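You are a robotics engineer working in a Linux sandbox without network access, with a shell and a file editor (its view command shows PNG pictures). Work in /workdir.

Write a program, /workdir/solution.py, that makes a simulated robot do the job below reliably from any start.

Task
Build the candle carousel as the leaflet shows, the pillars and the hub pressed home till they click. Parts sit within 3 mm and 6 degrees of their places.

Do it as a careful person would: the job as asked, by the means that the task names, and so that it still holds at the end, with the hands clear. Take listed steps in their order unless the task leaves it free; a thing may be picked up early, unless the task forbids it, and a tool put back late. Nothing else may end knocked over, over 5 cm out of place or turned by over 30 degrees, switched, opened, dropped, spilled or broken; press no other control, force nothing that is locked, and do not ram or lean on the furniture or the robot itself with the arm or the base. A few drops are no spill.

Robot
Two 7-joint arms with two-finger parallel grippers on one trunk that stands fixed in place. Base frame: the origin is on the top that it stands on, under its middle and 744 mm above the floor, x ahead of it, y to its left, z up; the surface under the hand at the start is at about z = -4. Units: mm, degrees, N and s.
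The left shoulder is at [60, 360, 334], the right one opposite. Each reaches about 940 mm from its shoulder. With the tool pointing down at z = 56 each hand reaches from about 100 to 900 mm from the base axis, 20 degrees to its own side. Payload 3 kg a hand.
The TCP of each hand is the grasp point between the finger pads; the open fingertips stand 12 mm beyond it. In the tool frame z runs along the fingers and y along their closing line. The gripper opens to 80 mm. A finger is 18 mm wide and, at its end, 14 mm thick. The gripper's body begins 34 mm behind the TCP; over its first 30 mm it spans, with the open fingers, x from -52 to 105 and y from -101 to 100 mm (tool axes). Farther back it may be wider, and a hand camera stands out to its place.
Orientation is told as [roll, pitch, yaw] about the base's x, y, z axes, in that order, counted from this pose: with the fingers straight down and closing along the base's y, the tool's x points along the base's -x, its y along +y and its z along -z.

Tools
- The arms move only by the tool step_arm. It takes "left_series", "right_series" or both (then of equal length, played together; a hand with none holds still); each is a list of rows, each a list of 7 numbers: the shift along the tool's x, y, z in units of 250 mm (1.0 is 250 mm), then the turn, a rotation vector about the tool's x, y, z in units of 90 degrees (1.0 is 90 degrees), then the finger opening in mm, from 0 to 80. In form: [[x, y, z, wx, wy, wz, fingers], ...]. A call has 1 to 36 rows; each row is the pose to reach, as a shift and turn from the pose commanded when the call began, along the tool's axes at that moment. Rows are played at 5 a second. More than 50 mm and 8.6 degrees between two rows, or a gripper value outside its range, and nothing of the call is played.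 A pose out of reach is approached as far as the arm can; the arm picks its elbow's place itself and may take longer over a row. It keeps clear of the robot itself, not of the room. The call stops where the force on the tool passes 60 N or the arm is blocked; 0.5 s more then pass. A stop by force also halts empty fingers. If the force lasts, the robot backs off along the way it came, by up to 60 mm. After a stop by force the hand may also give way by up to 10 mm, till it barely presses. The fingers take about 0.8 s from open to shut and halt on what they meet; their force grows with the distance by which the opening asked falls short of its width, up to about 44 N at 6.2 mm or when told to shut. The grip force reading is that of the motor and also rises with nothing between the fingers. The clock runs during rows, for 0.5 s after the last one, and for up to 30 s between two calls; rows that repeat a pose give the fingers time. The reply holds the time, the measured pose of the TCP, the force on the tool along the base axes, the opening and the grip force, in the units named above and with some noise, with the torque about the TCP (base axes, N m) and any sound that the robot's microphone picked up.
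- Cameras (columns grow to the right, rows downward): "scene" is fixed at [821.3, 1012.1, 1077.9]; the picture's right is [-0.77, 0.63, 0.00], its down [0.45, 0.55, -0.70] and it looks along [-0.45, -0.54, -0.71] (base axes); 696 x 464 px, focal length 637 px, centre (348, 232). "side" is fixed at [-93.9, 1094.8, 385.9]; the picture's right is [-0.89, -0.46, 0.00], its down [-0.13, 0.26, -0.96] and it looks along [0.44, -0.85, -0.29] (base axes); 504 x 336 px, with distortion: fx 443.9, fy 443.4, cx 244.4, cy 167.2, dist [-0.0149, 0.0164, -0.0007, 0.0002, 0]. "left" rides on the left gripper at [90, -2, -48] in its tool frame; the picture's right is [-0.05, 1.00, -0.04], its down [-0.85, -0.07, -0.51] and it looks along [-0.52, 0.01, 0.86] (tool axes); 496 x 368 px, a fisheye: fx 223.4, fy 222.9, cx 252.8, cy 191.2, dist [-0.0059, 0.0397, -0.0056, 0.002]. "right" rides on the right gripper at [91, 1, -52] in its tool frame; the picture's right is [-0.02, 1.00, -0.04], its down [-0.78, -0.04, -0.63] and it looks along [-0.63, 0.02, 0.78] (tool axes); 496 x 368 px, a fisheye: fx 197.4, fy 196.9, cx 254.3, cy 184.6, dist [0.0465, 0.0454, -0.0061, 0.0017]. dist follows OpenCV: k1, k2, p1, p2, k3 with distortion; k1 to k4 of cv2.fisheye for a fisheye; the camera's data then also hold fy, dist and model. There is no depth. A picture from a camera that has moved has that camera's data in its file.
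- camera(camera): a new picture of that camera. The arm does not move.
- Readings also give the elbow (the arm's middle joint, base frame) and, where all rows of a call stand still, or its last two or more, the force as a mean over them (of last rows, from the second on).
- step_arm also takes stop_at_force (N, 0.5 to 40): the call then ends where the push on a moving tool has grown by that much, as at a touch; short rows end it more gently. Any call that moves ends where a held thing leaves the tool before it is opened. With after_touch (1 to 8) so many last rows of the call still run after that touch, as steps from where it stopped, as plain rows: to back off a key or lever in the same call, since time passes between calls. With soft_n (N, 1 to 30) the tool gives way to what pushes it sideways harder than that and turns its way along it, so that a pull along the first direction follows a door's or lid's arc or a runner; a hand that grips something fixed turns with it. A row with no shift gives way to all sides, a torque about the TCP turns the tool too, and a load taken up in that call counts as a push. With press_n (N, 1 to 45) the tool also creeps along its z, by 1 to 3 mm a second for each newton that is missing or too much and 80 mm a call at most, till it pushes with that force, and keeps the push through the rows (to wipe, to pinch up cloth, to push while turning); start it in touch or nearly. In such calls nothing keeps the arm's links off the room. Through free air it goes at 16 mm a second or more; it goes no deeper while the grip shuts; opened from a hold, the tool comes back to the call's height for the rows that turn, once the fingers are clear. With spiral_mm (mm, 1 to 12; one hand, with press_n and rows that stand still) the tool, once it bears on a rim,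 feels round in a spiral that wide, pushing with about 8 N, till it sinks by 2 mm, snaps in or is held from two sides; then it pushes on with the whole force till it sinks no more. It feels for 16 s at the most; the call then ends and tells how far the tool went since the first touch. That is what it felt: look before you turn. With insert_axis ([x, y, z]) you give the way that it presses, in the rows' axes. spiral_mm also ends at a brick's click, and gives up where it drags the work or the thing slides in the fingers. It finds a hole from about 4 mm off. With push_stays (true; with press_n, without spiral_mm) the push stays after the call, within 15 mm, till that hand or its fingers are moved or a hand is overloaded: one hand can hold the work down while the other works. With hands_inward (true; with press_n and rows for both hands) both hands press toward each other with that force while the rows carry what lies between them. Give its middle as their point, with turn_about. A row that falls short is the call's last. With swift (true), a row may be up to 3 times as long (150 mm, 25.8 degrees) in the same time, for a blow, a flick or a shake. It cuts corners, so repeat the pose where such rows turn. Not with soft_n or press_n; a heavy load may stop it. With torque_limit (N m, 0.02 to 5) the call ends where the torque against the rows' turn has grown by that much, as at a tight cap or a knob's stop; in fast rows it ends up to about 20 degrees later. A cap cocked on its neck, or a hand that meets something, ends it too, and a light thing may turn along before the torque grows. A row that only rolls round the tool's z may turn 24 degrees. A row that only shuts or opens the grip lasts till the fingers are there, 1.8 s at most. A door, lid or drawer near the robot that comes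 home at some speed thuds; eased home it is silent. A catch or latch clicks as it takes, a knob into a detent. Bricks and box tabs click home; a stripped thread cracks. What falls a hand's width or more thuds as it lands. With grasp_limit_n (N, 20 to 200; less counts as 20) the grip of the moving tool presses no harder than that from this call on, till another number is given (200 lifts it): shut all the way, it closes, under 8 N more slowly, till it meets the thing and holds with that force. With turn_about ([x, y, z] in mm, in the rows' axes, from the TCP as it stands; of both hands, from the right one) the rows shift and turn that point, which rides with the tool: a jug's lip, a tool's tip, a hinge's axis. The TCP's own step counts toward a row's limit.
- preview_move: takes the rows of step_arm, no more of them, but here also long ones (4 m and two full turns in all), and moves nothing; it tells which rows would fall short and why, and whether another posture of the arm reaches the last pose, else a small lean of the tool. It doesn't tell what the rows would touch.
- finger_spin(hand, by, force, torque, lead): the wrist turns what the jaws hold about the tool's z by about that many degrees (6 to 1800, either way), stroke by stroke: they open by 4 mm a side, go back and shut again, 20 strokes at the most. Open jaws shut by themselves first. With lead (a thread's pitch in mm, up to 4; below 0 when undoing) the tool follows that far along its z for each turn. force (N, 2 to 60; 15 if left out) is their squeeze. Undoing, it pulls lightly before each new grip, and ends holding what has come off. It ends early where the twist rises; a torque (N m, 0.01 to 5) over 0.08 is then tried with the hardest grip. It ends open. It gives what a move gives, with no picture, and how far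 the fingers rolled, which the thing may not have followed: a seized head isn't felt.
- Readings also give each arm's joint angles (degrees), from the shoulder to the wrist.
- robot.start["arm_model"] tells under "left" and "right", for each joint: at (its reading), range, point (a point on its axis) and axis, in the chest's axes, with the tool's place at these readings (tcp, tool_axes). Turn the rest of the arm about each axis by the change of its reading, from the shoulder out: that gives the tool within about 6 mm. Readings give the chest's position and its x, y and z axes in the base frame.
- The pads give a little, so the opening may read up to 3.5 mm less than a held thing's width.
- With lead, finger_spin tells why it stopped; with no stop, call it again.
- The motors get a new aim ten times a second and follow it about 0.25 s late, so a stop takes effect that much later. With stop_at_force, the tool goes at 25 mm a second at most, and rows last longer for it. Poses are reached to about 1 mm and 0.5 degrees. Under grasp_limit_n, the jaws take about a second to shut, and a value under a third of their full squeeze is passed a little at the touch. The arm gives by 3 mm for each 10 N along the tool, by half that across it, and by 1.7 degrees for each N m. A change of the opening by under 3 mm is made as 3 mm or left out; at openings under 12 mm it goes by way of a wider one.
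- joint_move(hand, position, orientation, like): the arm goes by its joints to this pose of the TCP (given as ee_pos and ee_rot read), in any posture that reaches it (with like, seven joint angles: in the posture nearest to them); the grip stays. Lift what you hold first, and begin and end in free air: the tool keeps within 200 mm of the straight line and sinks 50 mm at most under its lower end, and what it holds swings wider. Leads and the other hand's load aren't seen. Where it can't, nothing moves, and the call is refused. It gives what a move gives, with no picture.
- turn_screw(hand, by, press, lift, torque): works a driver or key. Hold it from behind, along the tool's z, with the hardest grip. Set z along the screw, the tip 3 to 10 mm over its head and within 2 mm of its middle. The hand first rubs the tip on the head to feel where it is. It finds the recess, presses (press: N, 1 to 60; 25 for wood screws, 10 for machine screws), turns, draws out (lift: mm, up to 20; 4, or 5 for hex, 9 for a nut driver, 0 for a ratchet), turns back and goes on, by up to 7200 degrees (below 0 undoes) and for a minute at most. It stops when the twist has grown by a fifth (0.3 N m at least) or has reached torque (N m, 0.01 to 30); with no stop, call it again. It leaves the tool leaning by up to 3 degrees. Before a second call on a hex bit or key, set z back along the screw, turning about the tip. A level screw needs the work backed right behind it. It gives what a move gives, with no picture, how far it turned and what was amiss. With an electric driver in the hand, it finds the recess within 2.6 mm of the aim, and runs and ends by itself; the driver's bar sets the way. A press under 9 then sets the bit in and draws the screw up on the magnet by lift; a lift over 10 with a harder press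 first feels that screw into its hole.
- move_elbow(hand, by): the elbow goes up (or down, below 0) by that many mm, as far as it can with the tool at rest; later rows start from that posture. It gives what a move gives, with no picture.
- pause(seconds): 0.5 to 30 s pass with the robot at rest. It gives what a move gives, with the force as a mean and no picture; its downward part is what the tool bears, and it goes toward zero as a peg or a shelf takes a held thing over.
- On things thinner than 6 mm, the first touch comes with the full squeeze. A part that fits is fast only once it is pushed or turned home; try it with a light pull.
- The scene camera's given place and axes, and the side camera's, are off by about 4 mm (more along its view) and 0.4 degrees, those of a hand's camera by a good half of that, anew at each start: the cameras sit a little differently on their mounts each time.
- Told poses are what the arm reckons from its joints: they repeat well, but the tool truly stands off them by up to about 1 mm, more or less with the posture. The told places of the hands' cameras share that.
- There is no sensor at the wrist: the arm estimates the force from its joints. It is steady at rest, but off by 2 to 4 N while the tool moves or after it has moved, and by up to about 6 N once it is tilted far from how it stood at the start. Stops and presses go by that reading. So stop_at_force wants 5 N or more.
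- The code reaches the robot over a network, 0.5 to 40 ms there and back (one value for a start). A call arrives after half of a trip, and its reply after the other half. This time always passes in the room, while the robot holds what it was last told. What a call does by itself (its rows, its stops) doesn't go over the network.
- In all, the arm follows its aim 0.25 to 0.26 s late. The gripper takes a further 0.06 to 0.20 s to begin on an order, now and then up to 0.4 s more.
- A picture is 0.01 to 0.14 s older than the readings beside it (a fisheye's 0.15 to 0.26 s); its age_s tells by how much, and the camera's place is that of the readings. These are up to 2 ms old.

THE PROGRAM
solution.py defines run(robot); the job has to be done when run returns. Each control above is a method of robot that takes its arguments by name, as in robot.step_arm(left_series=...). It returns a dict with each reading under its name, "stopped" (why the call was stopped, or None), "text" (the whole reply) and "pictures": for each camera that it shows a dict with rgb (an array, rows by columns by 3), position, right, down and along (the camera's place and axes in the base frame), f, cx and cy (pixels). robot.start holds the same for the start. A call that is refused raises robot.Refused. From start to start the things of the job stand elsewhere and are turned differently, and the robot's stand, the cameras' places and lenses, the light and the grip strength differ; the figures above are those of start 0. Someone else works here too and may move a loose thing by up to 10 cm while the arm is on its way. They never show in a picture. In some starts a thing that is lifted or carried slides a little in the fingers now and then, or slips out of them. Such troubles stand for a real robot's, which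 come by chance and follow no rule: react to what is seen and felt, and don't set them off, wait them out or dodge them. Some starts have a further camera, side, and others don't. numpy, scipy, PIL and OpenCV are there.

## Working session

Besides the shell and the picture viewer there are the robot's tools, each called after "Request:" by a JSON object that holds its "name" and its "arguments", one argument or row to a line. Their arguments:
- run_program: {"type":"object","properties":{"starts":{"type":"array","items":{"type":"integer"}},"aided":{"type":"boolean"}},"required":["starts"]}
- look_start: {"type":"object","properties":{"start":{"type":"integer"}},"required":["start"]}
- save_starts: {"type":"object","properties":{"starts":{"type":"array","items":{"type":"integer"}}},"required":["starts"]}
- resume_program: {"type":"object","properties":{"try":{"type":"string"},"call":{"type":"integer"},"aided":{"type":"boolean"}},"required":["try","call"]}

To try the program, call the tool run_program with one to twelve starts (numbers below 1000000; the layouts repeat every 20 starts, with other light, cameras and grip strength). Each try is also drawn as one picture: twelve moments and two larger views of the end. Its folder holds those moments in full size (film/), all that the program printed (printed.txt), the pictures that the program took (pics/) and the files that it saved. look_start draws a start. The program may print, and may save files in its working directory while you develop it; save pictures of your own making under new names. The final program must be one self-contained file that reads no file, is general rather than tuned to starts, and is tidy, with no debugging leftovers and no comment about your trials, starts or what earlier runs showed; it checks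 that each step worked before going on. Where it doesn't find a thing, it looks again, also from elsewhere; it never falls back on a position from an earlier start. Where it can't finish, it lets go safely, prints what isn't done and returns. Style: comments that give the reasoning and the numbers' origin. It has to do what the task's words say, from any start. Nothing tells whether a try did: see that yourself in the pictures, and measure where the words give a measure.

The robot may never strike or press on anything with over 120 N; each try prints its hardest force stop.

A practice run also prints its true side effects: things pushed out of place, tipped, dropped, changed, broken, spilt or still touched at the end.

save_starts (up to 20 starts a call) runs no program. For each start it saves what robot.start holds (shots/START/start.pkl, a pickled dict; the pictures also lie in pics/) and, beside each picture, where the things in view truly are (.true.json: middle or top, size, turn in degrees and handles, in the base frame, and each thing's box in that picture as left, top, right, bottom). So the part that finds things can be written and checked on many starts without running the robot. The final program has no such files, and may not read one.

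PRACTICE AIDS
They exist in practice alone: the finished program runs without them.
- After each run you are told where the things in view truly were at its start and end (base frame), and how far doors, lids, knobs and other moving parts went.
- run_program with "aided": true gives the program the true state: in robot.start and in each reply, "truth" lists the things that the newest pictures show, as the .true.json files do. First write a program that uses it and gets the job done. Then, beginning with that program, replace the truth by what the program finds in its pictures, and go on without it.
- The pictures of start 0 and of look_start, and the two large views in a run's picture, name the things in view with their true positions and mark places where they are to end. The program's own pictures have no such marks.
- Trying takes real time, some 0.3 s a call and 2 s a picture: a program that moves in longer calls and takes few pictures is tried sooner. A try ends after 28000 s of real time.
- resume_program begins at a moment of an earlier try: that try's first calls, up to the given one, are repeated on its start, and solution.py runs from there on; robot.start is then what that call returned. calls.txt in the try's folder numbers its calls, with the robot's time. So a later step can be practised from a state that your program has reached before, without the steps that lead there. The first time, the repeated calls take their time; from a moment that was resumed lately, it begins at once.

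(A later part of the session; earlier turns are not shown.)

```bash
cd /workdir && cat src/h_arm.py src/e_parts.py
```

```text
# ---------------------------------------------------------------------------
# An arm: its readings, its clearance from things, and moves that keep that clearance
# ---------------------------------------------------------------------------
CAMERA_POST = np.array([(20, 0, 40, 65), (-20, 0, 200, 45), (-60, 0, 360, 45)], float)  # between the shoulders
BERTH = 50  # the robot lets its arms come no closer to each other
WRIST_BERTH = 270  # nor a wrist to the other shoulder
TRAVEL_GAP = 22  # kept from everything on the way, where the path is known less well than at its ends


class Arm:
    def __init__(self, robot, name, world):
        self.robot, self.name, self.world = robot, name, world
        self.side = 1 if name == "left" else -1
        self.other = None
        self.rest = pose((240, 690 * self.side, 470), tool_axes(60 * self.side))  # out of the other arm's way
        start = robot.start
        chest = pose(start["chest position"], np.array(start["chest axes"], float).T)
        self.chain = Chain(start["arm_model"][name], chest)
        self.read(start)
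        self.opening, self.heard = 80.0, set()
        self.known_width = 0.0  # the opening when the held part was last seen
        self.camera = Camera(start["pictures"][name], self.pose)
        self._hands = {}

    def read(self, reply):
        axes = Rotation.from_euler("xyz", reply[self.name + "_ee_rot"], degrees=True).as_matrix()
        self.pose = pose(reply[self.name + "_ee_pos"], axes @ FINGERS_DOWN)
        self.joints = vec(*reply[self.name + "_joint angles"])
        self.force = vec(*reply[self.name + "_wrist_force"])
        self.width = reply[self.name + "_gripper_width"]

    def call(self, control, **arguments):
        try:
            reply = getattr(self.robot, control)(**arguments)
        except self.robot.Refused as refusal:
            raise Failed(f"{control} was refused: {refusal}") from None
        self.read(reply)
        self.other.read(reply)
        self.heard |= set(re.findall("[a-z]+", str(reply.get("heard", ""))))
        thing = self.held
        # The thinnest part, the spindle, reads 3.5 mm or more.
        if thing and self.width < 2:
            thing.attach(None)
            thing.pose, thing.lost = upright((*thing.middle[:2], self.world.table + TRAY_FLOOR)), True
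            raise Slipped(f"the {thing.kind} left the fingers")
        return reply

    @property
    def held(self):
        return next((thing for thing in self.world.things if thing.parent is self), None)

    @property
    def has_slid(self):
        return self.held and abs(self.width - self.known_width) > 1

    def look(self):
        self.call("pause", seconds=0.5)  # a picture is up to 0.26 s older than its readings
        view = View(self.camera, self.robot.camera(camera=self.name)["pictures"][self.name], self.width)
        view.load = [(self.held.shape, self.held.pose)] if self.held else []
        return view

    def line(self, path, speed=150.0, dwell=0, **options):
        """Moves straight to a pose, or through a list of them, at speed (mm/s), then stands for dwell rows."""
        stops = [np.eye(4), *(inverse(self.pose) @ np.reshape(path, (-1, 4, 4)))]
        rows = []
        for A, B in zip(stops, stops[1:]):
            count = max(5 * norm((B - A)[:3, 3]) / speed, norm(turn_of(A[:3, :3].T @ B[:3, :3])) / 8)
            count = int(np.clip(np.ceil(count), 1, (36 - dwell) // (len(stops) - 1)))
            poses = [between(A, B, (k + 1) / count) for k in range(count)]
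            rows += [np.r_[T[:3, 3] / 250, turn_of(T[:3, :3]) / 90, self.opening].tolist() for T in poses]
        return self.call("step_arm", **{self.name + "_series": rows + rows[-1:] * dwell}, **options)

    def move(self, path, speed=150.0):
        """A move through free air."""
        self.expect_arrival(self.line(path, speed), np.reshape(path, (-1, 4, 4))[-1])

    def expect_arrival(self, reply, goal):
        if reply["stopped"] or norm((goal - self.pose)[:3, 3]) > 6:
            self.call("pause", seconds=1)  # emptied fingers need this long to show it
            if not self.has_slid:
                raise Failed(f"the {self.name} arm stopped: {reply['stopped'] or 'out of reach'}")
        if self.has_slid:
            raise Changed(f"the {self.held.kind} slid in the fingers")

    def feel(self, goal, speed=25.0, force=7):
        """A slow straight move that ends at a touch; tells by how many mm it fell short.

        The force reading is off by up to 4 N in motion, so a touch counts only if it comes again in its place.
        """
        for _ in range(4):
            before = self.pose
            if not self.line(goal, speed, stop_at_force=force)["stopped"] or norm((self.pose - before)[:3, 3]) < 1.5:
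                break
        return norm((goal - self.pose)[:3, 3])

    def settle(self, goal, carried=np.eye(4)):
        """Brings a frame that rides on the tool to goal, mending what the joints' friction leaves over."""
        self.move(goal @ inverse(carried), 100)
        for _ in range(3):
            miss = goal[:3, 3] - (self.pose @ carried)[:3, 3]
            if norm(miss[:2]) < 0.25 and abs(miss[2]) < 0.6:
                break
            self.move(shifted(self.pose, miss))

    def grip(self, opening):
        opening = float(np.clip(opening, 0, 80))
        if opening != self.opening:
            self.opening = opening
            self.line(self.pose, dwell=1)

    def hand(self, opening):
        key = round(opening), *self.camera.mount[:3, 3].round()
        if key not in self._hands:
            self._hands[key] = hand_shape(key[0], vec(*key[1:]))
        return self._hands[key]

    def links(self, joints):
        """Balls that cover the forearm and the wrist."""
        tool, points, axes = self.chain.forward(joints)
        elbow, wrist, cheek = points[3], points[4], points[4] - 75 * axes[5]
        balls = [(*elbow, 85), (*wrist, 75), (*cheek, 62), (*apply(tool, (0, 0, -215)), 62)]
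        return np.array(balls + [(*(elbow + share * (cheek - elbow)), 70) for share in (0.25, 0.5, 0.75)])

    def fixtures(self, without=()):
        """Balls that cover the things, the post and the shoulders."""
        columns = [(*arm.chain.shoulder[:2], z, radius + berth) for arm, berth in ((self, 0), (self.other, BERTH))
                   for z, radius in ((30, 85), (110, 75), (190, 75), (arm.chain.shoulder[2], 100))]
        return np.vstack([self.world.obstacles(without), CAMERA_POST, columns])

    def surroundings(self):
        """Balls that cover all that this arm must keep off: the fixtures and the other arm."""
        hand = apply(self.other.pose, self.other.hand(80).skin[::6])
        other = np.vstack([self.other.links(self.other.joints), np.c_[hand, np.zeros(len(hand))]])
        return np.vstack([self.fixtures(), other + (0, 0, 0, BERTH)])

    def gap(self, shape, T, balls):
        """How far a shape at T stays from the balls, up to 30 mm."""
        near = balls[norm(balls[:, :3] - apply(T, shape.middle)) - balls[:, 3] < shape.radius + 30]
        centres, big = apply(inverse(T), near[:, :3]), near[:, 3] > 30
        distance = shape.distance(centres)
        if big.any():  # that bound is too low so far from the shape
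            distance[big] = cdist(centres[big], shape.skin).min(1)
        return (distance - near[:, 3]).min(initial=30)

    def link_gap(self, joints, balls):
        links = self.links(joints)
        gaps = (cdist(links[:, :3], balls[:, :3]) - balls[:, 3]).min(1)
        return min((np.minimum(gaps, links[:, 2] - self.world.table) - links[:, 3]).min(),
                   norm(links[1, :3] - self.other.chain.shoulder) - WRIST_BERTH)

    def riders(self, tool):
        return [(self.hand(self.width), tool)] + ([(self.held.shape, tool @ self.held.local)] if self.held else [])

    def room(self, tool, balls):
        """How far the hand and what it holds stay from the balls and above what isn't known."""
        return min(min(self.gap(shape, T, balls), apply(T, shape.skin)[:, 2].min() - self.world.floor)
                   for shape, T in self.riders(tool))

    def rooms(self, tool, balls):
        """How far they stay from the things, and from the robot, whose balls are the big ones."""
        return vec(*(min(self.gap(shape, T, balls[(balls[:, 3] > 30) == big]) for shape, T in self.riders(tool))
                     for big in (False, True)))

    def is_clear(self, joints, balls):
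        return self.room(self.chain.forward(joints)[0], balls) > TRAVEL_GAP and self.link_gap(joints, balls) > 5

    def can_step(self, goal):
        """Whether a short straight move to goal is free and within reach."""
        joints, balls = self.chain.solve(goal, self.joints), self.surroundings()
        return (self.chain.is_easy(joints) and self.link_gap(joints, balls) > 5
                and all(self.room(between(self.pose, goal, share), balls) > 8 for share in (0.25, 0.5, 0.75, 1)))

    def ways_up(self, joints, balls):
        """Yields the ways from this posture up into clear air, as (tool poses, last posture).

        Close to a shoulder they bend away from it: it bulges, and the elbow can't fold all the way.
        """
        path = [self.chain.forward(joints)[0]]
        outward = unit(min(((path[0][:3, 3] - arm.chain.shoulder) * (1, 1, 0) for arm in (self, self.other)), key=norm))
        room = self.rooms(path[0], balls)
        for _ in range(10):
            if self.is_clear(joints, balls):
                yield path, joints
            for out, needed in ((0, room - 4), (15, room), (35, room)):
                T = shifted(path[-1], 40 * UP + out * outward)
                higher = self.chain.solve(T, joints)
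                if (self.chain.is_easy(higher) and self.link_gap(higher, balls) > min(0, self.link_gap(joints, balls))
                        and all((self.rooms(between(path[-1], T, share), balls) > np.minimum(8, needed)).all()
                                for share in ((0.33, 0.67, 1) if out else (1,)))):
                    break
            else:
                return
            path, joints = [*path, T], higher

    def route(self, start, posture):
        """The lowest way between postures: (path up, postures before and after crossing over, path down), or None."""
        balls = self.surroundings()
        pairs = product(self.ways_up(start, balls), self.ways_up(posture, balls))
        for (up, first), (down, last) in sorted(pairs, key=lambda pair: np.hypot(len(pair[0][0]), len(pair[1][0]))):
            shares = np.linspace(0, 1, 3 + int(np.abs((last - first) * (2, 2, 2, 2, 1, 1, 0.5)).max() / 4))
            if all(self.is_clear(first + share * (last - first), balls) for share in [*shares[3::4], *shares]):
                return up[1:], first, last, down[-2::-1]
        return None

    def climb(self):
        """Where no way up is left in this posture, the robot may find one with its elbow; tells whether it rose."""
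        balls, start = self.surroundings(), self.pose
        needed = np.minimum(3, self.rooms(start, balls) - 4)
        for _ in range(8):
            higher = shifted(self.pose, 40 * UP)
            if any(self.ways_up(self.joints, balls)) or (self.rooms(higher, balls) < needed).any():
                break
            self.move(higher, 100)
        return self.pose[2, 3] > start[2, 3] + 10

    def travel(self, posture, route=None):
        """Rises as far as needed, crosses over by the joints and comes down to the posture."""
        route = route or self.route(self.joints, posture) or (self.climb() and self.route(self.joints, posture))
        if not route:
            # A detour with the hand high up and far out, where it has room to turn.
            via = (self.joints + posture) / 2
            via[1:6] = -10, 0, 100, 0, 90
            first, route = self.route(self.joints, via), self.route(via, posture)
            if not (first and route):
                raise Failed(f"the {self.name} arm has no free way")
            self.travel(via, first)
        up, first, last, down = route
        if up:
            self.move(up, 210)
            if np.abs(self.joints - first).max() > 25:  # the robot has put its elbow elsewhere
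                return self.travel(posture)
        # Short legs keep the robot's own path close to the one that was checked.
        first = self.joints
        legs = 1 + int(np.abs((last - first) * (1, 1, 1, 1, 1, 1, 0.5)).max() / 80)
        for leg in range(1, legs + 1):
            joints = first + (last - first) * leg / legs
            T = self.chain.forward(joints)[0]
            angles = Rotation.from_matrix(T[:3, :3] @ FINGERS_DOWN).as_euler("xyz", degrees=True)
            self.expect_arrival(self.call("joint_move", hand=self.name, position=T[:3, 3].tolist(),
                                          orientation=angles.tolist(), like=joints.tolist()), T)
        if down:
            self.move(down)

    @property
    def is_parked(self):
        return norm(self.rest[:3, 3] - self.pose[:3, 3]) < 30

    def park(self):
        if not self.is_parked:
            self.travel(self.chain.postures(self.rest)[0])

    def viewpoint(self, eye, yaw, tilt):
        """The tool's pose that brings the camera to eye."""
        axes = tool_axes(yaw, tilt)
        return pose(eye - axes @ self.camera.mount[:3, 3], axes)

    def look_from(self, choices):
        """A view from the first of these tool poses that can be reached, else None."""
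        balls = self.surroundings()
        for goal in choices:
            for posture in self.chain.postures(goal)[:1] if self.room(goal, balls) > TRAVEL_GAP else []:
                route = self.is_clear(posture, balls) and self.route(self.joints, posture)
                if route:
                    self.travel(posture, route)
                    return self.look()
        return None

    def look_past(self, distance):
        """Views from both sides of where the hand stands, past what it holds."""
        here, views = self.pose, []
        ahead = bearing(here[:3, 1]) - 90
        for side in (-1, 1):
            choices = (shifted(here, polar(distance, ahead + side * angle, up)) for up in (0, 15) for angle in (60, 90, 30))
            aside = next(filter(self.can_step, choices), None)
            if aside is not None:
                self.move(aside)
                views.append(self.look())
                self.move(here)
        return views

    def look_around(self, point, distance=260.0, sides=(-50, 50)):
        """Views of a point from above, one from each side (degrees off the line from the shoulder)."""
        heading, views = bearing(point - self.chain.shoulder), []
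        for side in sides:
            # Along this ray of the tool's frame the camera looks well past the fingers.
            ray = unit(vec(-0.4, 0, 1))
            choices = (self.viewpoint(point - far * (tool_axes(heading + yaw, tilt) @ ray), heading + yaw, tilt)
                       for far in distance + vec(0, 70, 150, 250)
                       for yaw, tilt in ((side, 0), (1.7 * side, 0), (side, 15), (side / 2, 40)))
            views.append(self.look_from(choices))
        return [view for view in views if view]


# The parts, measured in close pictures and brought to a base of 200 mm. Each has its origin in the
# middle of its foot. One factor, found from the base at each start, scales them all.
PILLAR_RING, CANDLE_RING, PEG_RING, VANE_RING = 74.0, 80.0, 35.0, 20.0
SPOTS = {"toadstool": ("red", 30), "bell": ("yellow", 150), "tree": ("green", 270)}
SHEET = pose((0, 0, 8), turn((0, 32.5, 0)))  # the leaflet leans back


def base_solids():
    solids = turned("wood", [(100, 14.8), (100, 17), (94.4, 22.5)]) + rod("brass", 8.8, 22.5, 46)
    for k in range(3):
        cup = polar(CANDLE_RING, 30 + 120 * k)
        solids += rod("red", 11.3, 22.5, 40, polar(PILLAR_RING, 90 + 120 * k))
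        solids += rod("brass", 15.3, 22.5, 23.5, cup) + rod("brass", 10.4, 22.5, 38, cup)
    return solids


def disc_solids():
    solids = rod("white", 52, 0, 6.8) + rod("red", 8.6, 6.8, 34.5)
    for paint, angle in SPOTS.values():
        at = polar(PEG_RING, angle)
        solids += rod(paint, 12.1, 6.8, 7, at) + rod("brass", 2.5, 6.8, 16.5, at)
    return solids


def crown_solids():
    solids = rod("red", 13.9, 0, 21)
    for angle in (90, 210, 330):
        solids += rod("red", 11.2, 0, 9, polar(PILLAR_RING, angle))
        solids += box("red", (0, PILLAR_RING), (-7.3, 7.3), (0.2, 8.7), upright((0, 0, 0), angle))
    return solids


def hub_solids():
    solids = rod("brass", 8.6, 0, 16) + turned("wood", [(24.7, 16), (29.1, 20.7), (29.1, 39.2)])
    for angle in range(0, 360, 60):
        solids += box("dark", (-4.6, 4.6), (-4.6, 4.6), (39.2, 39.3), upright(polar(VANE_RING, angle), angle))
    return solids


def vane_solids():
    """The blade points along x and is pitched about it."""
    blade = [(x, side * y, z) for x, y in ((32, 9.2), (86.2, 19.7), (90.7, 18), (93.8, 13.5))
             for side in (-1, 1) for z in (-1, 1)]
    return (box("wood", (-4, 4), (-4, 4), (0, 17.5)) + box("wood", (-5, 34.8), (-6, 6), (17.5, 31))
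            + hull("orange", apply(pose((0, 0, 24.6), turn((30.4, 0, 0))), blade)))


def leaflet_solids():
    """An A3 sheet on its stand, with its boldest drawings as ellipses."""
    solids = box("white", (0, 5), (-207, 207), (0, 297), SHEET)
    angles = np.radians(np.arange(0, 360, 45))
    for y, z, wide, high in ((152, 211, 47, 28), (-119, 44, 35, 35), (29, 23, 23, 14), (-146, 136, 13, 12)):
        solids += hull("print", apply(SHEET, [(x, y + wide * np.cos(a), z + high * np.sin(a))
                                              for a in angles for x in (-0.1, 0)]))
    return solids


def tray_solids():
    """The right tray. Its origin is under the middle of the vanes' rack, which runs along x."""
    solids = box("tray", (-155, 155), (-116, 165), (0, 5)) + box("brown", (-137, 137), (-10, 10), (5, 28.5))
    for xs, ys in (((-155, -151), (-116, 165)), ((151, 155), (-116, 165)),
                   ((-155, 155), (-116, -112)), ((-155, 155), (161, 165))):
        solids += box("tray", xs, ys, (0, 17))
    return solids


COLLAR = rod("brass", 7, 26.8, 30)
FOOT = rod("wood", 11, 0, 14)
SOLIDS = {
    "leaflet": leaflet_solids(),
    "tray": tray_solids(),
    "block": box("brown", (-10, 10), (-10, 10), (0, 24)) + COLLAR,  # the spindle stands in it
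    "base": base_solids(),
    "spindle": turned("steel", [(1.3, 0), (3, 2.5), (3, 202), (2.2, 202), (2.2, 213), (0.8, 215)]) + COLLAR,
    "disc": disc_solids(),
    "bell": FOOT + turned("yellow", [(14.1, 13.5), (10.2, 25), (9.4, 34), (8.4, 38.5), (5, 45), (2.8, 45), (2.8, 50)]),
    "toadstool": FOOT + turned("white", [(7.4, 14), (6, 31)]) + turned("red", [(7, 31), (14, 33), (13.3, 39.7)])
    + turned("white", [(13.3, 39.7), (12, 42.2)]) + turned("red", [(12, 42.2), (6.7, 48)]),
    "tree": FOOT + turned("green", [(13.9, 13.7), (7, 29), (11.4, 29), (5.7, 44.5), (7.9, 44.5), (1.3, 62)]),
    "candle": turned("red", [(5.9, 0), (6.9, 1.5), (7, 66), (3.7, 72.2)]),
    "pillar": turned("wood", [(4.8, 0), (4.8, 16), (8.9, 16), (9, 26.6), (7.1, 32.5), (8.9, 37.6), (7.7, 45.7),
                              (8.6, 94.4), (7.5, 151), (8.9, 154.6), (8.9, 166.4)]) + rod("brass", 2.8, 166.4, 178),
    "crown": crown_solids(),
    "hub": hub_solids(),
    "vane": vane_solids(),
}


def finger_shape(opening):
    """The fingers and the gripper's body as its camera sees them."""
    solids = hull("white", [(sx * x, sy * 103, z) for sx in (-1, 1) for sy in (-1, 1)
                            for x, z in ((16, -34), (21, -45), (22, -100))])
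    for side in (-1, 1):
        def section(x, ys, z):
            return [(sx * x, side * (opening / 2 + y), z) for sx in (-1, 1) for y in ys]
        for paint, ys in (("dark", (0, 9.45)), ("white", (9.45, 14.5))):
            solids += hull(paint, section(8.65, ys, -5.85) + section(8.65, ys, 9) + section(6.65, ys, 11))
        solids += hull("white", section(8.65, (9.45, 14.5), -5.85) + section(10.5, (18, 26), -25))
        solids += hull("white", section(10.5, (8, 26), -24) + section(10.5, (8, 26), -36))
    return Shape(solids)


def hand_shape(opening, lens):
    """All that rides on the tool, for clearances; lens is the camera's place in the tool's frame."""
    solids = hull("white", [(sx * x, sy * y, z) for sx in (-1, 1) for sy in (-1, 1)
                            for x, y, z in ((16, 102, -34), (21, 104, -45), (23, 104, -92), (20, 95, -102))])
    for side in (-1, 1):
        def section(x, ys, z):
            return [(sx * x, side * (opening / 2 + y), z) for sx in (-1, 1) for y in ys]
        solids += hull("white", section(9, (0, 14.5), -6) + section(9, (0, 14.5), 10) + section(7, (0, 14.5), 12))
        solids += hull("white", section(9, (6, 14.5), -6) + section(10.5, (6, 26), -25) + section(10.5, (6, 26), -34))
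    solids += box("dark", (-52, -20), (-20, 20), (-90, -45))  # a box on the gripper's back
    solids += hull("dark", [lens + (x, y, z) for x, z in ((-16, -5), (4, 8), (25, -16), (5, -32)) for y in (-14, 14)])
    solids += hull("dark", [end + (0, y, z) for end in (vec(25, 0, -94), lens + (-6, 0, -19))
                            for y in (-6, 6) for z in (-6, 6)])  # the camera's stalk
    solids += rod("white", 33, -112, -90) + rod("white", 46, -190, -112)  # flange and wrist
    solids += box("dark", (40, 88), (-18, 18), (-150, -116), upright((0, 0, 0), -135))  # the wrist's handle
    return Shape(solids)
```

```bash
cd /workdir && cat dev/t28.py && cat dev/build.py && cat dev/hooks.py 2>/dev/null | head -150; ls dev runs | head -120
```

```text
"tray plans"
import sys,pickle,re
from snapl import load
for run in sys.argv[1:]:
    S=sorted(pickle.load(open(f'/workdir/runs/{run}/snaps.pkl','rb')))
    G,b=load(run,S[1]); globals().update({k:v for k,v in G.items() if k not in('print','run','sys')}); w=b.world; a=b.arms[1]
    w.things=[t for t in w.things if t.kind in FLAT or (t.kind=='vane' and norm((t.pose[:3,3]-a.chain.shoulder)[:2])<300)]
    t=time.process_time(); p=plan_tray_path(w,a,w.all('vane')); T=w.the('tray').pose
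    st=p and plan_tray_grip(w,a,p,[])
    print(run,len(w.on_tray()),P(T),p and [(X-T)[:2,3] for X in p],st and (st.tool[:3,3].round(),round(st.cost,1),st.posture.round()),round(time.process_time()-t,1))
    if not p:
        for t in w.things: print(t.kind,P(t.pose),t.shape.scale)
        print(apply(T,vec((155,165,0),(155,-116,0),(-155,165,0),(-155,-116,0))*w.scale))
"build.py [final] [stop=kind] [resume=run:call]"
import sys,glob,pickle,base64
o=dict(a.split('=') if '=' in a else (a,1) for a in sys.argv[1:])
src='\n\n\n'.join(open(f).read().strip('\n') for f in sorted(glob.glob('/workdir/src/*.py')))+'\n'
if 'final' not in o:
    R=None
    if 'resume' in o:
        r,n=o['resume'].split(':'); R=(int(n),base64.b64encode(pickle.load(open(f'/workdir/runs/{r}/snaps.pkl','rb'))[int(n)]).decode())
    src+=open('/workdir/dev/hooks.py').read()+f"STOP_AT={o.get('stop')!r}\nRESUME={R!r}\n"
    if 'extra' in o: src+=open(o['extra']).read()
compile(src,'s','exec'); open(o.get('out','/workdir/solution.py'),'w').write(src); print(len(src.split('\n')),'lines')


# ======================= DEV HOOKS =======================
import pickle, sys, time, traceback, base64, zlib, io, os, builtins
np.set_printoptions(suppress=True, precision=2, linewidth=200)
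class Rec:
    def __init__(s, robot, n0=0):
        s.r=robot; s.start=robot.start; s.Refused=robot.Refused; s.log=[('start',None,robot.start)]; s.n=n0; s.clock=0; s.truth=robot.start.get('truth')
    def __getattr__(s, name):
        def f(**k):
            s.n+=1
            try: o=getattr(s.r,name)(**k)
            except s.Refused as e: s.log.append((name,k,str(e))); raise
            if name!='camera': o={a:b for a,b in o.items() if a not in('pictures','truth')}
            else: s.truth=o.get('truth'); o['pictures'][k['camera']]['n']=s.n
            s.clock=o.get('clock',s.clock); s.log.append((name,k,o))
            extra=[l for l in o['text'].split('\n') if l.startswith('heard')]
            if o.get('stopped') or extra: D('>>',name,o.get('stopped'),extra)
            return o
        return f
REC=None; SNAPS={}; SIGHTS=[]
def D(*a): builtins.print(f'[{REC.n} {REC.clock:.0f}s]',*a)
def print(*a): D('!!',*a)
def P(T): return f'{T[:3,3].round(1)} lean {lean_of(T):.1f} yaw {bearing(T[:3,0]):.1f}'
def wrapm(cls,name):
    def deco(f):
        old=getattr(cls,name); setattr(cls,name,lambda s,*a,**k:f(old,s,*a,**k))
    return deco
TN={'carousel base':'base','spindle':'spindle','carousel disc':'disc','fir tree':'tree','toadstool':'toadstool','wooden bell':'bell','three-armed crown':'crown','vane':'vane','small red candle':'candle'}
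def TR(thing):
    c=[t for t in REC.truth or [] if TN.get(t['name'])==thing.kind]
    if not c: return ''
    t=min(c,key=lambda t:norm(vec(*t['centre'])-thing.middle)); return f"| true mid-mine {(vec(*t['centre'])-thing.middle).round(1)} foot {t['foot_top_z'][0]} tilt {t['tilt']} yaw {t['yaw']}"
@wrapm(View,'__init__')
def _(old,s,camera,picture,opening): old(s,camera,picture,opening); s.n=picture.get('n')
@wrapm(Sighting,'__init__')
def _(old,s,members,views,guess,*a,**k):
    old(s,members,views,guess,*a,**k); s.in_hand=k.get('in_hand'); s.views=views; Sighting.last=s
def keep(tag,S):
    if os.environ.get('REPLAY'): SIGHTS.append((REC.n,tag,S))
@wrapm(Builder,'sight')
def _(old,s,thing,views,*a,**k):
    T=thing.pose; S=None
    try: S=old(s,thing,views,*a,**k); return S
    finally:
        S=S or Sighting.last; keep(thing.kind,S)
        D('  sight',thing.kind,f'agr {S.agreement:.2f} n {S.count} d',(S.pose-T)[:3,3].round(1),'rot',turn_of(S.pose[:3,:3]@T[:3,:3].T).round(1),('in seat '+P(inverse(thing.seat.pose)@S.pose)) if thing.seat else '',TR(thing))
@wrapm(Builder,'sits_right')
def _(old,s,thing,views,*a,**k):
    ok,S=old(s,thing,views,*a,**k); keep(thing.kind,S)
    D('  check' if ok else '!! check',thing.kind,f'agr {S.agreement:.2f} n {S.count}','in seat '+P(inverse(thing.seat.pose)@S.pose),TR(thing)); return ok,S
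@wrapm(Builder,'sight_held')
def _(old,s,arm,views,*a,**k):
    th=arm.held; T=th.local; S=None
    try: S=old(s,arm,views,*a,**k); return S
    finally:
        S=S or Sighting.last; keep('held '+th.kind,S); M=S.pose@inverse(T)
        D('  held',th.kind,f'agr {S.agreement:.2f} n {S.count} tcp',M[:3,3].round(1),'rot',turn_of(M[:3,:3]).round(1),'foot',(S.pose-T)[:3,3].round(1),'w',arm.width,TR(th))
@wrapm(Arm,'feel')
def _(old,s,goal,*a,**k):
    F=s.force; r=old(s,goal,*a,**k); D('  feel','miss',(s.pose-goal)[:3,3].round(1),'dF',(s.force-F).round(1)); return r
for nm in ('pick','place'):
    @wrapm(Builder,nm)
    def _(old,s,stand,grip,nm=nm):
        a=stand.arm; D(nm.upper(),(a.held or stand.subject).kind,a.name,stand.tool[:3,3].round(),f'yaw {wrap(bearing(stand.tool[:3,1])-90):.0f} tilt {np.degrees(np.arcsin(stand.tool[2,0])):.0f} cost {stand.cost:.1f} q',stand.posture.round(),f'cpu {time.process_time():.0f}')
        r=old(s,stand,grip)
        if nm=='pick': D('  width',a.width,'exp',round(grip.width*s.world.scale,1))
        return r
@wrapm(Builder,'press')
def _(old,s,arm,*a):
    z=arm.pose[2,3]; n=len(REC.log); T=arm.pose
    try: return old(s,arm,*a)
    finally: D('  press',[(round(float(o[arm.name+'_ee_pos'][2]-z),1),round(o[arm.name+'_wrist_force'][2])) for _,_,o in REC.log[n-1:] if arm.name+'_ee_pos' in o],(arm.pose-T)[:3,3].round(1),arm.force)
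@wrapm(Lookout,'adopt')
def _(old,s,T,size):
    old(s,T,size); D('  adopt',P(T),'scale',round(s.world.scale,4),[(inverse(a.camera.told)@a.camera.mount)[:3,3].round(1) for a in s.arms],TR(s.world.the('base')))
@wrapm(World,'search')
def _(old,s,kind,*a,**k):
    t=time.process_time(); r=old(s,kind,*a,**k); D('  search',kind,k,[(P(S.pose),round(float(S.agreement),2)) if s.surveyed else S.pose[:3,3].round().tolist() for S in r],f'{time.process_time()-t:.1f}s'); return r
class Pk(pickle.Pickler):
    def persistent_id(s,o):
        if isinstance(o,Rec): return 'REC'
        if isinstance(o,type) and globals().get(o.__name__) is o and o.__module__==Thing.__module__: return o.__name__
class Un(pickle.Unpickler):
    def persistent_load(s,k):
        if k=='Source': Source.__new__.__defaults__=(None,)
        return globals()[k]
def snap(b):
    for a in b.arms: a._hands.clear()
    f=io.BytesIO(); Pk(f).dump(b); return zlib.compress(f.getvalue())
class Stop(BaseException): pass
@wrapm(Builder,'slide_tray')
def _(old,s,path,back):
    SNAPS[REC.n]=snap(s); D('SLIDE',P(s.world.the('tray').pose),[(T-s.world.the('tray').pose)[:2,3].round() for T in path]); return old(s,path,back)
@wrapm(Builder,'free_vanes')
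def _(old,s,seats):
    SNAPS[REC.n]=snap(s)
    if seats[0].kind==STOP_AT: raise Stop()
    return old(s,seats)
@wrapm(Builder,'__init__')
def _(old,s,robot):
    global BUILDER
    BUILDER=s
    if not RESUME: return old(s,robot)
    s.__dict__=Un(io.BytesIO(zlib.decompress(base64.b64decode(RESUME[1])))).load().__dict__; Lookout.survey=lambda s:None
    upgrade(s)
def upgrade(s):
    w=s.world
    for o,d in [(s,dict(tray_way_back=None))]+[(a,dict(known_width=a.width)) for a in s.arms]+[(t.shape,dict(scale=1)) for t in w.things]:
        for k,v in d.items(): o.__dict__.setdefault(k,v)
    w.resize(w.scale)
    if not w.all('tray'):
        v=min((t for t in w.all('vane') if t.parent is None),key=lambda t:t.pose[0,3]); yaw=bearing(v.pose[:3,0])+90
        w.things.append(Thing('tray',w.shapes['tray'],upright(vec(*v.pose[:2,3],w.table)+polar(125*w.scale,yaw),yaw)))
real_run=run
def run(robot):
    global REC
    REC=Rec(robot,RESUME[0] if RESUME else 0)
    try: real_run(REC); D('RETURNED')
    except Stop: D('STOPPED')
    except Exception: builtins.print(traceback.format_exc()[-1200:])
    if not os.environ.get('REPLAY'):
        pickle.dump(REC.log,open('log.pkl','wb')); pickle.dump(SNAPS,open('snaps.pkl','wb')); builtins.print(' '*3000)
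dev:
build.py
bundle.py
calls.py
cam.py
e1.py
e2.py
e3.py
e4.py
ed.py
hooks.py
lab.py
pics.py
pr.sh
replay.py
sheet.py
show.py
snapl.py
stat.py
sum.sh
t1.py
t10.py
t11.py
t12.py
t13.py
t14.py
t15.py
t16.py
t17.py
t18.py
t19.py
t2.py
t20.py
t21.py
t22.py
t23.py
t24.py
t25.py
t26.py
t27.py
t28.py
t3.py
t4.py
t5.py
t6.py
t7.py
t8.py
t9.py
top.py
x_arm.py
x_lib.py

runs:
002_start0
003_start0
004_start9
005_start4
006_start0
006_start1
006_start100
006_start12
006_start17
006_start19
006_start2
006_start3
006_start5
006_start6
006_start7
006_start8
006_start9
007_start0
008_start0
009_start0
009_start2
009_start3
009_start4
010_start0
011_start0
011_start2
011_start3
011_start4
012_start2
013_start2
014_start2
015_start2
016_start2
017_start2
018_start2
019_start0
019_start1
019_start10
019_start11
019_start12
019_start3
019_start4
019_start5
019_start6
019_start7
019_start8
019_start9
020_start5
021_start0
021_start1
021_start10
021_start3
021_start4
021_start5
021_start6
021_start7
021_start8
021_start9
```

```bash
cd /workdir && cat dev/top.py; rm -f v/a.png; python3 dev/top.py 1 5; cd dev && python3 t28.py 021_start1 021_start5
```

```text
"top-down rectified scene pictures of the saved starts"
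import pickle,cv2,numpy as np,sys
ims=[]
for s in sys.argv[1:]:
    st=pickle.load(open(f'/workdir/shots/{s}/start.pkl','rb')); p=st['pictures']['scene']
    k=4.0; X,Y=np.meshgrid(np.arange(1000,-100,-k),np.arange(950,-950,-k),indexing='ij')
    P=np.stack([X,Y,0*X],-1)-p['position']; z=P@p['along']
    u=p['cx']+p['f']*(P@p['right'])/z; v=p['cy']+p['f']*(P@p['down'])/z
    im=cv2.remap(p['rgb'][...,::-1].copy(),u.astype('f4'),v.astype('f4'),cv2.INTER_CUBIC); cv2.putText(im,s,(3,14),0,.5,(0,255,255))
    for x in range(0,1000,200):
        for y in range(-800,900,200): cv2.circle(im,(int((950-y)/k),int((1000-x)/k)),1,(255,0,0))
    ims.append(im)
c=3; ims+=[0*ims[0]]*(-len(ims)%c)
cv2.imwrite('/workdir/v/a.png',np.vstack([np.hstack(ims[i:i+c]) for i in range(0,len(ims),c)]))
021_start1 4 [ 312.3 -299.    -2.6] lean 0.0 yaw -8.7 None None 0.5
base [349.   31.7  -2.6] lean 0.0 yaw 53.8 0.9537231380181408
vane [ 287.9 -295.1   11.9] lean 2.3 yaw -98.3 0.9537231380181408
vane [ 335.4 -302.1   12. ] lean 2.0 yaw -98.4 0.9537231380181408
vane [ 194.5 -281.    12.1] lean 2.3 yaw -98.7 0.9537231380181408
vane [ 241.4 -288.1   11.8] lean 1.8 yaw -98.4 0.9537231380181408
leaflet [534.1  43.3  -1.8] lean 0.4 yaw -2.1 1
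tray [ 312.3 -299.    -2.6] lean 0.0 yaw -8.7 0.9537231380181408
[[ 482.25 -165.81   -2.57]
 [ 441.73 -430.72   -2.57]
 [ 189.99 -121.11   -2.57]
 [ 149.48 -386.03   -2.57]]
021_start5 4 [ 323.1 -375.6   -4.5] lean 0.0 yaw -13.3 [array([  24., -160.]), array([ 120., -160.])] (array([ 438., -403.,   20.]), np.float64(0.7), array([ -6.,   9.,   0., 159.,  -0.,  12., -83.])) 0.1
```

View /workdir/v/a.png

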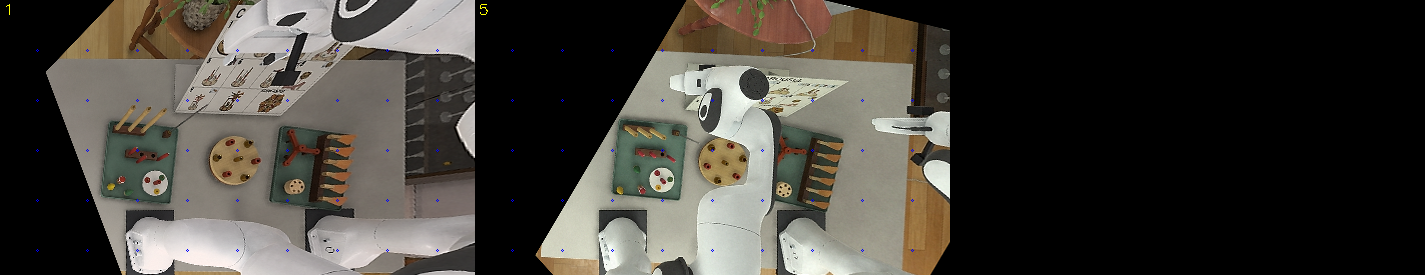

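```bash
cd /workdir && cat dev/ed.py && python3 - <<'E'
import sys; sys.path.append('dev')
s=open('src/i_plan.py').read()
a=s.index("    plate = np.c_[grid([98]"); b=s.index("    balls = balls[balls[:, 2] < world.table + 40]")
s=s[:a]+"    balls = world.obstacles([tray, *world.on_tray()])\n"+s[b:]
s=s.replace('''    def gaps(T):
        return tray.shape.distance(apply(inverse(T), balls[:, :3])) - balls[:, 3]
''','''    def gaps(T):
        """To each ball, and to the plate under the arm, which ends 100 mm ahead of the shoulder."""
        return np.r_[tray.shape.distance(apply(inverse(T), balls[:, :3])) - balls[:, 3],
                     apply(T, tray.shape.skin)[:, 0].min() - shoulder[0] - 100]
''')
open('src/i_plan.py','w').write(s)
E
cd dev && python3 t28.py 021_start{0,1,3,4,5,7,8,9,10}
```

```text
def sub(f,a,b):
    import glob
    p=glob.glob(f'/workdir/src/{f}*.py')[0] if '/' not in f else f; s=open(p).read()
    assert s.count(a)==1,(f,s.count(a),a[:80]); open(p,'w').write(s.replace(a,b))
def span(f,a,z,b):
    "replace from a up to (not including) z"
    import glob
    p=glob.glob(f'/workdir/src/{f}*.py')[0] if '/' not in f else f; s=open(p).read()
    assert s.count(a)==1,(f,s.count(a),a[:80]); i=s.index(a); j=s.index(z,i+1) if z else len(s); open(p,'w').write(s[:i]+b+s[j:])
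021_start0 2 [ 347.  -194.5   -3.5] lean 0.0 yaw -5.5 [array([ 60., -10.]), array([120., -20.])] (array([ 416., -201.,   21.]), np.float64(0.5), array([ 24.,   9.,  -0., 157.,   0.,  13., -60.])) 0.1
021_start1 4 [ 312.3 -299.    -2.6] lean 0.0 yaw -8.7 [array([ 72., -80.]), array([180., -80.])] (array([ 430., -317.,   22.]), np.float64(0.6), array([  7.,   7.,  -0., 160.,   0.,  12., -75.])) 0.1
021_start3 3 [ 369.2 -397.    -5.2] lean 0.0 yaw 8.8 [array([ 40., -20.]), array([ 80., -40.])] (array([ 439., -386.,   19.]), np.float64(0.6), array([ -4.,   9.,  -0., 159.,   0.,  12.,  77.])) 0.1
021_start4 3 [ 342.6 -466.2   -2. ] lean 0.0 yaw -15.4 [array([ 40., -40.]), array([ 80., -80.])] (array([ 455., -497.,   22.]), np.float64(0.7), array([-19.,  12.,   0., 152.,  -0.,  16.,  86.])) 0.1
021_start5 4 [ 323.1 -375.6   -4.5] lean 0.0 yaw -13.3 [array([   0., -100.]), array([ 160., -100.])] (array([ 438., -403.,   20.]), np.float64(0.7), array([ -6.,   9.,   0., 159.,  -0.,  12., -83.])) 0.1
021_start7 3 [ 344.7 -497.8   -0.2] lean 0.0 yaw -7.1 [array([ 30., -30.]), array([ 60., -60.])] (array([ 415., -507.,   24.]), np.float64(0.6), array([-22.,   8.,   0., 158.,  -0.,  14.,  75.])) 0.1
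021_start8 3 [ 351.9 -385.1   -5.1] lean 0.0 yaw -2.6 [array([ 28., -60.]), array([140., -60.])] (array([ 476., -391.,   21.]), np.float64(0.7), array([ -4.,  12.,   0., 152.,   0.,  15.,  88.])) 0.1
021_start9 2 [ 380.7 -407.3   -8. ] lean 0.0 yaw -7.0 [array([ 40., -30.]), array([ 80., -60.])] (array([ 450., -416.,   16.]), np.float64(0.7), array([ -8.,  11.,   0., 156.,  -0.,  13.,  89.])) 0.1
021_start10 4 [ 332.2 -366.9    0.9] lean 0.0 yaw 7.6 [array([ 50., -50.]), array([ 100., -100.])] (array([ 449., -351.,   25.]), np.float64(0.7), array([  1.,   8.,  -0., 158.,   0.,  14.,  84.])) 0.1
```

```bash
cd /workdir && grep -n "PICK vane" runs/021_start5/printed.txt runs/021_start10/printed.txt | cut -c1-150; python3 dev/build.py resume=021_start5:747
```

```text
runs/021_start5/printed.txt:258:[658 765s] PICK vane right [ 434. -420.   40.] yaw 77 tilt -2 cost 3.0 q [ -7.   4.  -2. 160.   8.  14. -93.] cpu 67
runs/021_start5/printed.txt:278:[701 808s] PICK vane right [ 388. -410.   40.] yaw -103 tilt 13 cost 3.1 q [ -1.  -1.  -5. 165.  44.  18.  54.] cpu 70
runs/021_start5/printed.txt:301:[747 855s] PICK vane right [ 342. -399.   41.] yaw 77 tilt 21 cost 4.2 q [ -8.  -6.   3. 170. -49.  28. -35.] cpu 75
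runs/021_start5/printed.txt:320:[784 896s] PICK vane right [ 296. -388.   40.] yaw 77 tilt 38 cost 4.0 q [  7.  -6.   3. 171. -52.  45. -20.] cpu 82
runs/021_start10/printed.txt:253:[633 701s] PICK vane right [ 451. -369.   46.] yaw -83 tilt 2 cost 3.4 q [  1.   4.  -1. 158.   7.  18.  75.] cpu 61
runs/021_start10/printed.txt:272:[674 743s] PICK vane right [ 404. -376.   46.] yaw 97 tilt -2 cost 3.5 q [   4.   -1.   -6.  166.    8.   16. -108.] 
runs/021_start10/printed.txt:291:[717 785s] PICK vane right [ 358. -382.   46.] yaw -82 tilt 20 cost 3.4 q [ -4.  -5.  -4. 167.  40.  30.  37.] cpu 68
runs/021_start10/printed.txt:310:[756 826s] PICK vane right [ 312. -388.   46.] yaw -82 tilt 34 cost 3.2 q [-20.  -3.  -6. 165.  39.  47.  22.] cpu 75
runs/021_start10/printed.txt:332:[804 879s] PICK vane right [ 265. -394.   46.] yaw -82 tilt 50 cost 8.9 q [-32.  -0.  -2. 167.  41.  60.  13.] cpu 82
2211 lines
```

Request:
{"name": "resume_program", "arguments": {
  "try": "021_start5",
  "call": 747,
  "aided": true
}}

```text
start 5: the program ran to its end; ended at 927 s after 73 calls; force stops 0; side effects: none; picture: runs/022_start5/film.png
truly, at the start (base frame, mm): carousel base middle [355.0, -36.0, 16.0], turned -109.0 degrees; spindle middle [470.0, 148.0, 101.0], turned -96.0 degrees; carousel disc middle [282.0, 203.0, 15.0], turned 4.0 degrees; fir tree middle [327.0, 305.0, 28.0], turned 1.0 degrees; toadstool middle [251.0, 288.0, 22.0], turned -153.0 degrees; wooden bell middle [244.0, 371.0, 23.0], turned -140.0 degrees; three-armed crown middle [403.0, -296.0, 20.0], turned -96.0 degrees; vane middle [199.0, -390.0, 23.0], turned -103.0 degrees; vane middle [245.0, -401.0, 23.0], turned -103.0 degrees; vane middle [291.0, -411.0, 23.0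], turned -103.0 degrees; vane middle [337.0, -422.0, 23.0], turned -103.0 degrees; vane middle [383.0, -433.0, 23.0], turned -103.0 degrees; vane middle [428.0, -444.0, 23.0], turned -103.0 degrees; small red candle middle [395.0, 294.0, 34.0], turned 71.0 degrees; small red candle middle [390.0, 249.0, 34.0], turned 83.0 degrees; small red candle middle [374.0, 177.0, 34.0], turned 5.0 degrees
truly, at the end (base frame, mm): carousel base middle [356.0, -36.0, 16.0], turned -109.0 degrees; spindle middle [355.0, -36.0, 117.0], turned -127.0 degrees; carousel disc middle [356.0, -36.0, 60.0], turned 132.0 degrees; fir tree middle [380.0, -14.0, 78.0], turned 127.0 degrees; toadstool middle [324.0, -26.0, 72.0], turned 3.0 degrees; wooden bell middle [363.0, -68.0, 73.0], turned -152.0 degrees; three-armed crown middle [371.0, -42.0, 184.0], turned -19.0 degrees; vane middle [194.0, -388.0, 23.0], turned -103.0 degrees; vane middle [240.0, -399.0, 23.0], turned -103.0 degrees; vane middle [286.0, -410.0, 23.0], turned -103.0 degrees; vane middle [332.0, -421.0, 23.0], turned -103.0 degrees; vane middle [416.0, -25.0, 240.0], turned 11.0 degrees; vane middle [296.0, -48.0, 241.0], turned -169.0 degrees; small red candle middle [370.0, -110.0, 50.0], turned 44.0 degrees; small red candle middle [284.0, -11.0, 50.0], turned -18.0 degrees; small red candle middle [413.0, 13.0, 50.0], turned -147.0 degrees
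```

```bash
cd /workdir && cut -c1-220 runs/022_start5/printed.txt | head -60
```

```text
[747 0s] SLIDE [ 323.1 -375.6   -4.5] lean 0.0 yaw -13.3 [array([   0., -100.]), array([ 160., -100.])]
[752 862s]   sight tray agr 0.79 n 462 d [ 2.9  1.6 -2.2] rot [-1.3  0.2 -0.1]  
[754 865s] >> step_arm stopped in row 6 (right hand): the force on the tool changed by as much as was asked; the commanded pose now lies on the row's line, as far along as the tool got []
[755 866s] >> step_arm stopped in row 2 (right hand): the force on the tool changed by as much as was asked; the commanded pose now lies on the row's line, as far along as the tool got []
[755 866s]   feel miss [ 0.4  0.3 18.2] dF [ 0.2  0.9 -0.2]
[756 867s] !! vane: the fingers touched something on their way down
[756 867s] SLIDE [ 326.  -374.    -6.7] lean 1.3 yaw -13.4 [array([   0., -140.]), array([ 120., -140.])]
[759 869s]   sight tray agr 0.87 n 453 d [-1.6  0.6 -0.2] rot [-0.5 -0.   0.1]  
[761 871s] >> step_arm stopped in row 5 (right hand): the force on the tool changed by as much as was asked; the commanded pose now lies on the row's line, as far along as the tool got []
[762 872s] >> step_arm stopped in row 2 (right hand): the force on the tool changed by as much as was asked; the commanded pose now lies on the row's line, as far along as the tool got []
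[762 872s]   feel miss [ 0.8  0.2 18.5] dF [-1.8  0.8  1. ]
[763 873s] !! vane: the fingers touched something on their way down
[763 873s] SLIDE [ 324.4 -373.4   -7. ] lean 1.8 yaw -13.3 [array([   0., -140.]), array([ 120., -140.])]
[766 875s]   sight tray agr 0.87 n 471 d [-0.2 -0.   0.2] rot [-0.1  0.  -0. ]  
[768 878s] >> step_arm stopped in row 6 (right hand): the force on the tool changed by as much as was asked; the commanded pose now lies on the row's line, as far along as the tool got []
[769 879s] >> step_arm stopped in row 2 (right hand): the force on the tool changed by as much as was asked; the commanded pose now lies on the row's line, as far along as the tool got []
[769 879s]   feel miss [ 0.3 -0.3 18.1] dF [-1.1 -0.2  1.8]
[770 880s] !! vane: the fingers touched something on their way down
[770 880s] SLIDE [ 324.2 -373.4   -6.8] lean 1.8 yaw -13.4 [array([   0., -140.]), array([ 120., -140.])]
[773 882s]   sight tray agr 0.88 n 472 d [-0.3  0.3 -0.1] rot [-0. -0.  0.]  
[775 884s] >> step_arm stopped in row 6 (right hand): the force on the tool changed by as much as was asked; the commanded pose now lies on the row's line, as far along as the tool got []
[776 885s] >> step_arm stopped in row 2 (right hand): the force on the tool changed by as much as was asked; the commanded pose now lies on the row's line, as far along as the tool got []
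[776 885s]   feel miss [ 0.2 -0.3 18.5] dF [-0.2 -0.9 -0.8]
[777 886s] !! vane: the fingers touched something on their way down
[777 886s] SLIDE [ 323.9 -373.1   -6.9] lean 1.8 yaw -13.4 [array([   0., -140.]), array([ 120., -140.])]
[780 888s]   sight tray agr 0.86 n 470 d [-0.6 -0.   0.2] rot [-0.  0.  0.]  
[782 891s] >> step_arm stopped in row 5 (right hand): the force on the tool changed by as much as was asked; the commanded pose now lies on the row's line, as far along as the tool got []
[783 892s] >> step_arm stopped in row 2 (right hand): the force on the tool changed by as much as was asked; the commanded pose now lies on the row's line, as far along as the tool got []
[783 892s]   feel miss [ 0.5  0.2 18.1] dF [1.2 0.3 1.3]
[784 892s] !! vane: the fingers touched something on their way down
[784 892s] SLIDE [ 323.3 -373.2   -6.7] lean 1.9 yaw -13.4 [array([   0., -140.]), array([ 120., -140.])]
[787 894s]   sight tray agr 0.87 n 469 d [-0.5  0.1 -0.3] rot [0. 0. 0.]  
[789 897s] >> step_arm stopped in row 5 (right hand): the force on the tool changed by as much as was asked; the commanded pose now lies on the row's line, as far along as the tool got []
[790 898s] >> step_arm stopped in row 2 (right hand): the force on the tool changed by as much as was asked; the commanded pose now lies on the row's line, as far along as the tool got []
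[790 898s]   feel miss [ 0.3  0.2 18.7] dF [ 2.2 -0.4  1.4]
[791 899s] !! vane: the fingers touched something on their way down
[791 899s] SLIDE [ 322.9 -373.1   -7.1] lean 1.9 yaw -13.3 [array([   0., -140.]), array([ 120., -140.])]
[794 901s]   sight tray agr 0.88 n 467 d [-0.5  0.1 -0. ] rot [-0. -0. -0.]  
[796 904s] >> step_arm stopped in row 6 (right hand): the force on the tool changed by as much as was asked; the commanded pose now lies on the row's line, as far along as the tool got []
[797 904s] >> step_arm stopped in row 2 (right hand): the force on the tool changed by as much as was asked; the commanded pose now lies on the row's line, as far along as the tool got []
[797 904s]   feel miss [ 0.1 -0.3 18.6] dF [ 0.6 -0.1  1.6]
[798 905s] !! vane: the fingers touched something on their way down
[798 905s] SLIDE [ 322.4 -373.    -7.1] lean 1.9 yaw -13.4 [array([   0., -140.]), array([ 120., -140.])]
[801 908s]   sight tray agr 0.88 n 476 d [0.1 0.6 0.2] rot [-0.   0.   0.1]  
[803 910s] >> step_arm stopped in row 6 (right hand): the force on the tool changed by as much as was asked; the commanded pose now lies on the row's line, as far along as the tool got []
[804 911s] >> step_arm stopped in row 2 (right hand): the force on the tool changed by as much as was asked; the commanded pose now lies on the row's line, as far along as the tool got []
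[804 911s]   feel miss [ 0.5  0.  18.2] dF [0.4 0.2 0.1]
[805 912s] !! vane: the fingers touched something on their way down
[805 912s] SLIDE [ 322.5 -372.4   -6.9] lean 1.9 yaw -13.3 [array([   0., -140.]), array([ 120., -140.])]
[808 914s]   sight tray agr 0.88 n 473 d [-0.2  0.3 -0.1] rot [0. 0. 0.]  
[810 916s] >> step_arm stopped in row 5 (right hand): the force on the tool changed by as much as was asked; the commanded pose now lies on the row's line, as far along as the tool got []
[811 917s] >> step_arm stopped in row 2 (right hand): the force on the tool changed by as much as was asked; the commanded pose now lies on the row's line, as far along as the tool got []
[811 917s]   feel miss [-0.1 -0.2 18.3] dF [-1.3  0.9  0.6]
[812 918s] !! vane: the fingers touched something on their way down
[812 918s] SLIDE [ 322.3 -372.1   -6.9] lean 1.9 yaw -13.3 [array([   0., -140.]), array([ 120., -140.])]
[815 920s]   sight tray agr 0.85 n 473 d [-0.1 -0.   0.2] rot [ 0. -0. -0.]  
[817 923s] >> step_arm stopped in row 6 (right hand): the force on the tool changed by as much as was asked; the commanded pose now lies on the row's line, as far along as the tool got []
[818 924s] >> step_arm stopped in row 2 (right hand): the force on the tool changed by as much as was asked; the commanded pose now lies on the row's line, as far along as the tool got []
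[818 924s]   feel miss [ 0.6  0.3 18.1] dF [-1.5  1.2  1.1]
[819 925s] !! vane: the fingers touched something on their way down
```

```bash
cd /workdir && python3 - <<'E'
import sys; sys.path.append('dev')
from ed import *
sub('i_','product((125, 75, 25, -25), (-90, 90))','product((125, 75, 25, -25), (0, 180))')
sub('g_','''        elif kind in ("leaflet", "tray"):
            doubt, reach = (15, 15, 1, 0.2, 0.2, 6), 3 * reach''','''        elif kind in ("leaflet", "tray"):
            doubt, reach = (15, 15, 0.1, 0, 0, 6), 3 * reach''')
E
cd dev; python3 t27.py 021_start{0,1,3,4,5,6,7,8,9,10} 2>&1 | grep -i -E "leaflet|tray|start" | cut -c1-200; cd ..; python3 dev/build.py resume=021_start5:747
```

```text
021_start0 | True | leaflet 0.80 x0.97 | spindle 0.89 [ 0.8  1.  -2.1]  | tray 0.77[-0.8  0.3 12.2] | blocks | [0.8] | 23s
021_start1 | True | leaflet 0.79 x1.03 | spindle 0.86 [ 0.2 -0.3 -0.5]  | tray 0.84[-0.9 -1.6 13.3] | blocks | [0.81] | 25s
021_start3 | True | leaflet 0.71 x1.0 | spindle 0.88 [-0.8 -0.1 -2.1]  | tray 0.78[-0.1 -0.5 12.1] | blocks | [0.8] | 27s
021_start4 | True | leaflet 0.71 x0.94 | spindle 0.83 [-1.1  0.3 -2.3]  | tray 0.80[ 0.1 -0.8 13. ] | blocks | [0.79, 0.61] | 26s
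021_start5 | True | leaflet 0.74 x1.0 | spindle 0.82 [-0.1  0.3 -3. ]  | tray 0.74[-0.6 -0.  12.2] | blocks | [0.8] | 24s
021_start6 | True | leaflet 0.72 x1.03 | spindle 0.78 [-2.6  0.  -0.6]  | tray 0.71[-0.1 -1.1 12.5] | blocks | [0.64, 0.55] | 26s
021_start7 | True | leaflet 0.85 x1.06 | spindle 0.53 [ 5.6 -6.1 -1.3]  | tray 0.77[-0.6 -0.8 12.3] | blocks | [0.68, 0.58] | 20s
021_start8 | False | leaflet 0.80 x1.03 | spindle 0.79 [-0.3  0.3 -1.7]  | tray 0.71[-0.6  0.2 13.5] | pillar | blocks | [0.7] | 21s
021_start9 | False | leaflet 0.76 x1.0 | spindle 0.87 [-1.3 -0.2 -1.5]  | tray 0.78[-0.2 -0.2 12.7] | toadstool | blocks | [0.72] | 29s
021_start10 | True | leaflet 0.73 x1.03 | spindle 0.85 [-0.5  0.9 -3.3]  | tray 0.73[-0.9  0.4 12.6] | blocks | [0.79] | 26s
2211 lines
```

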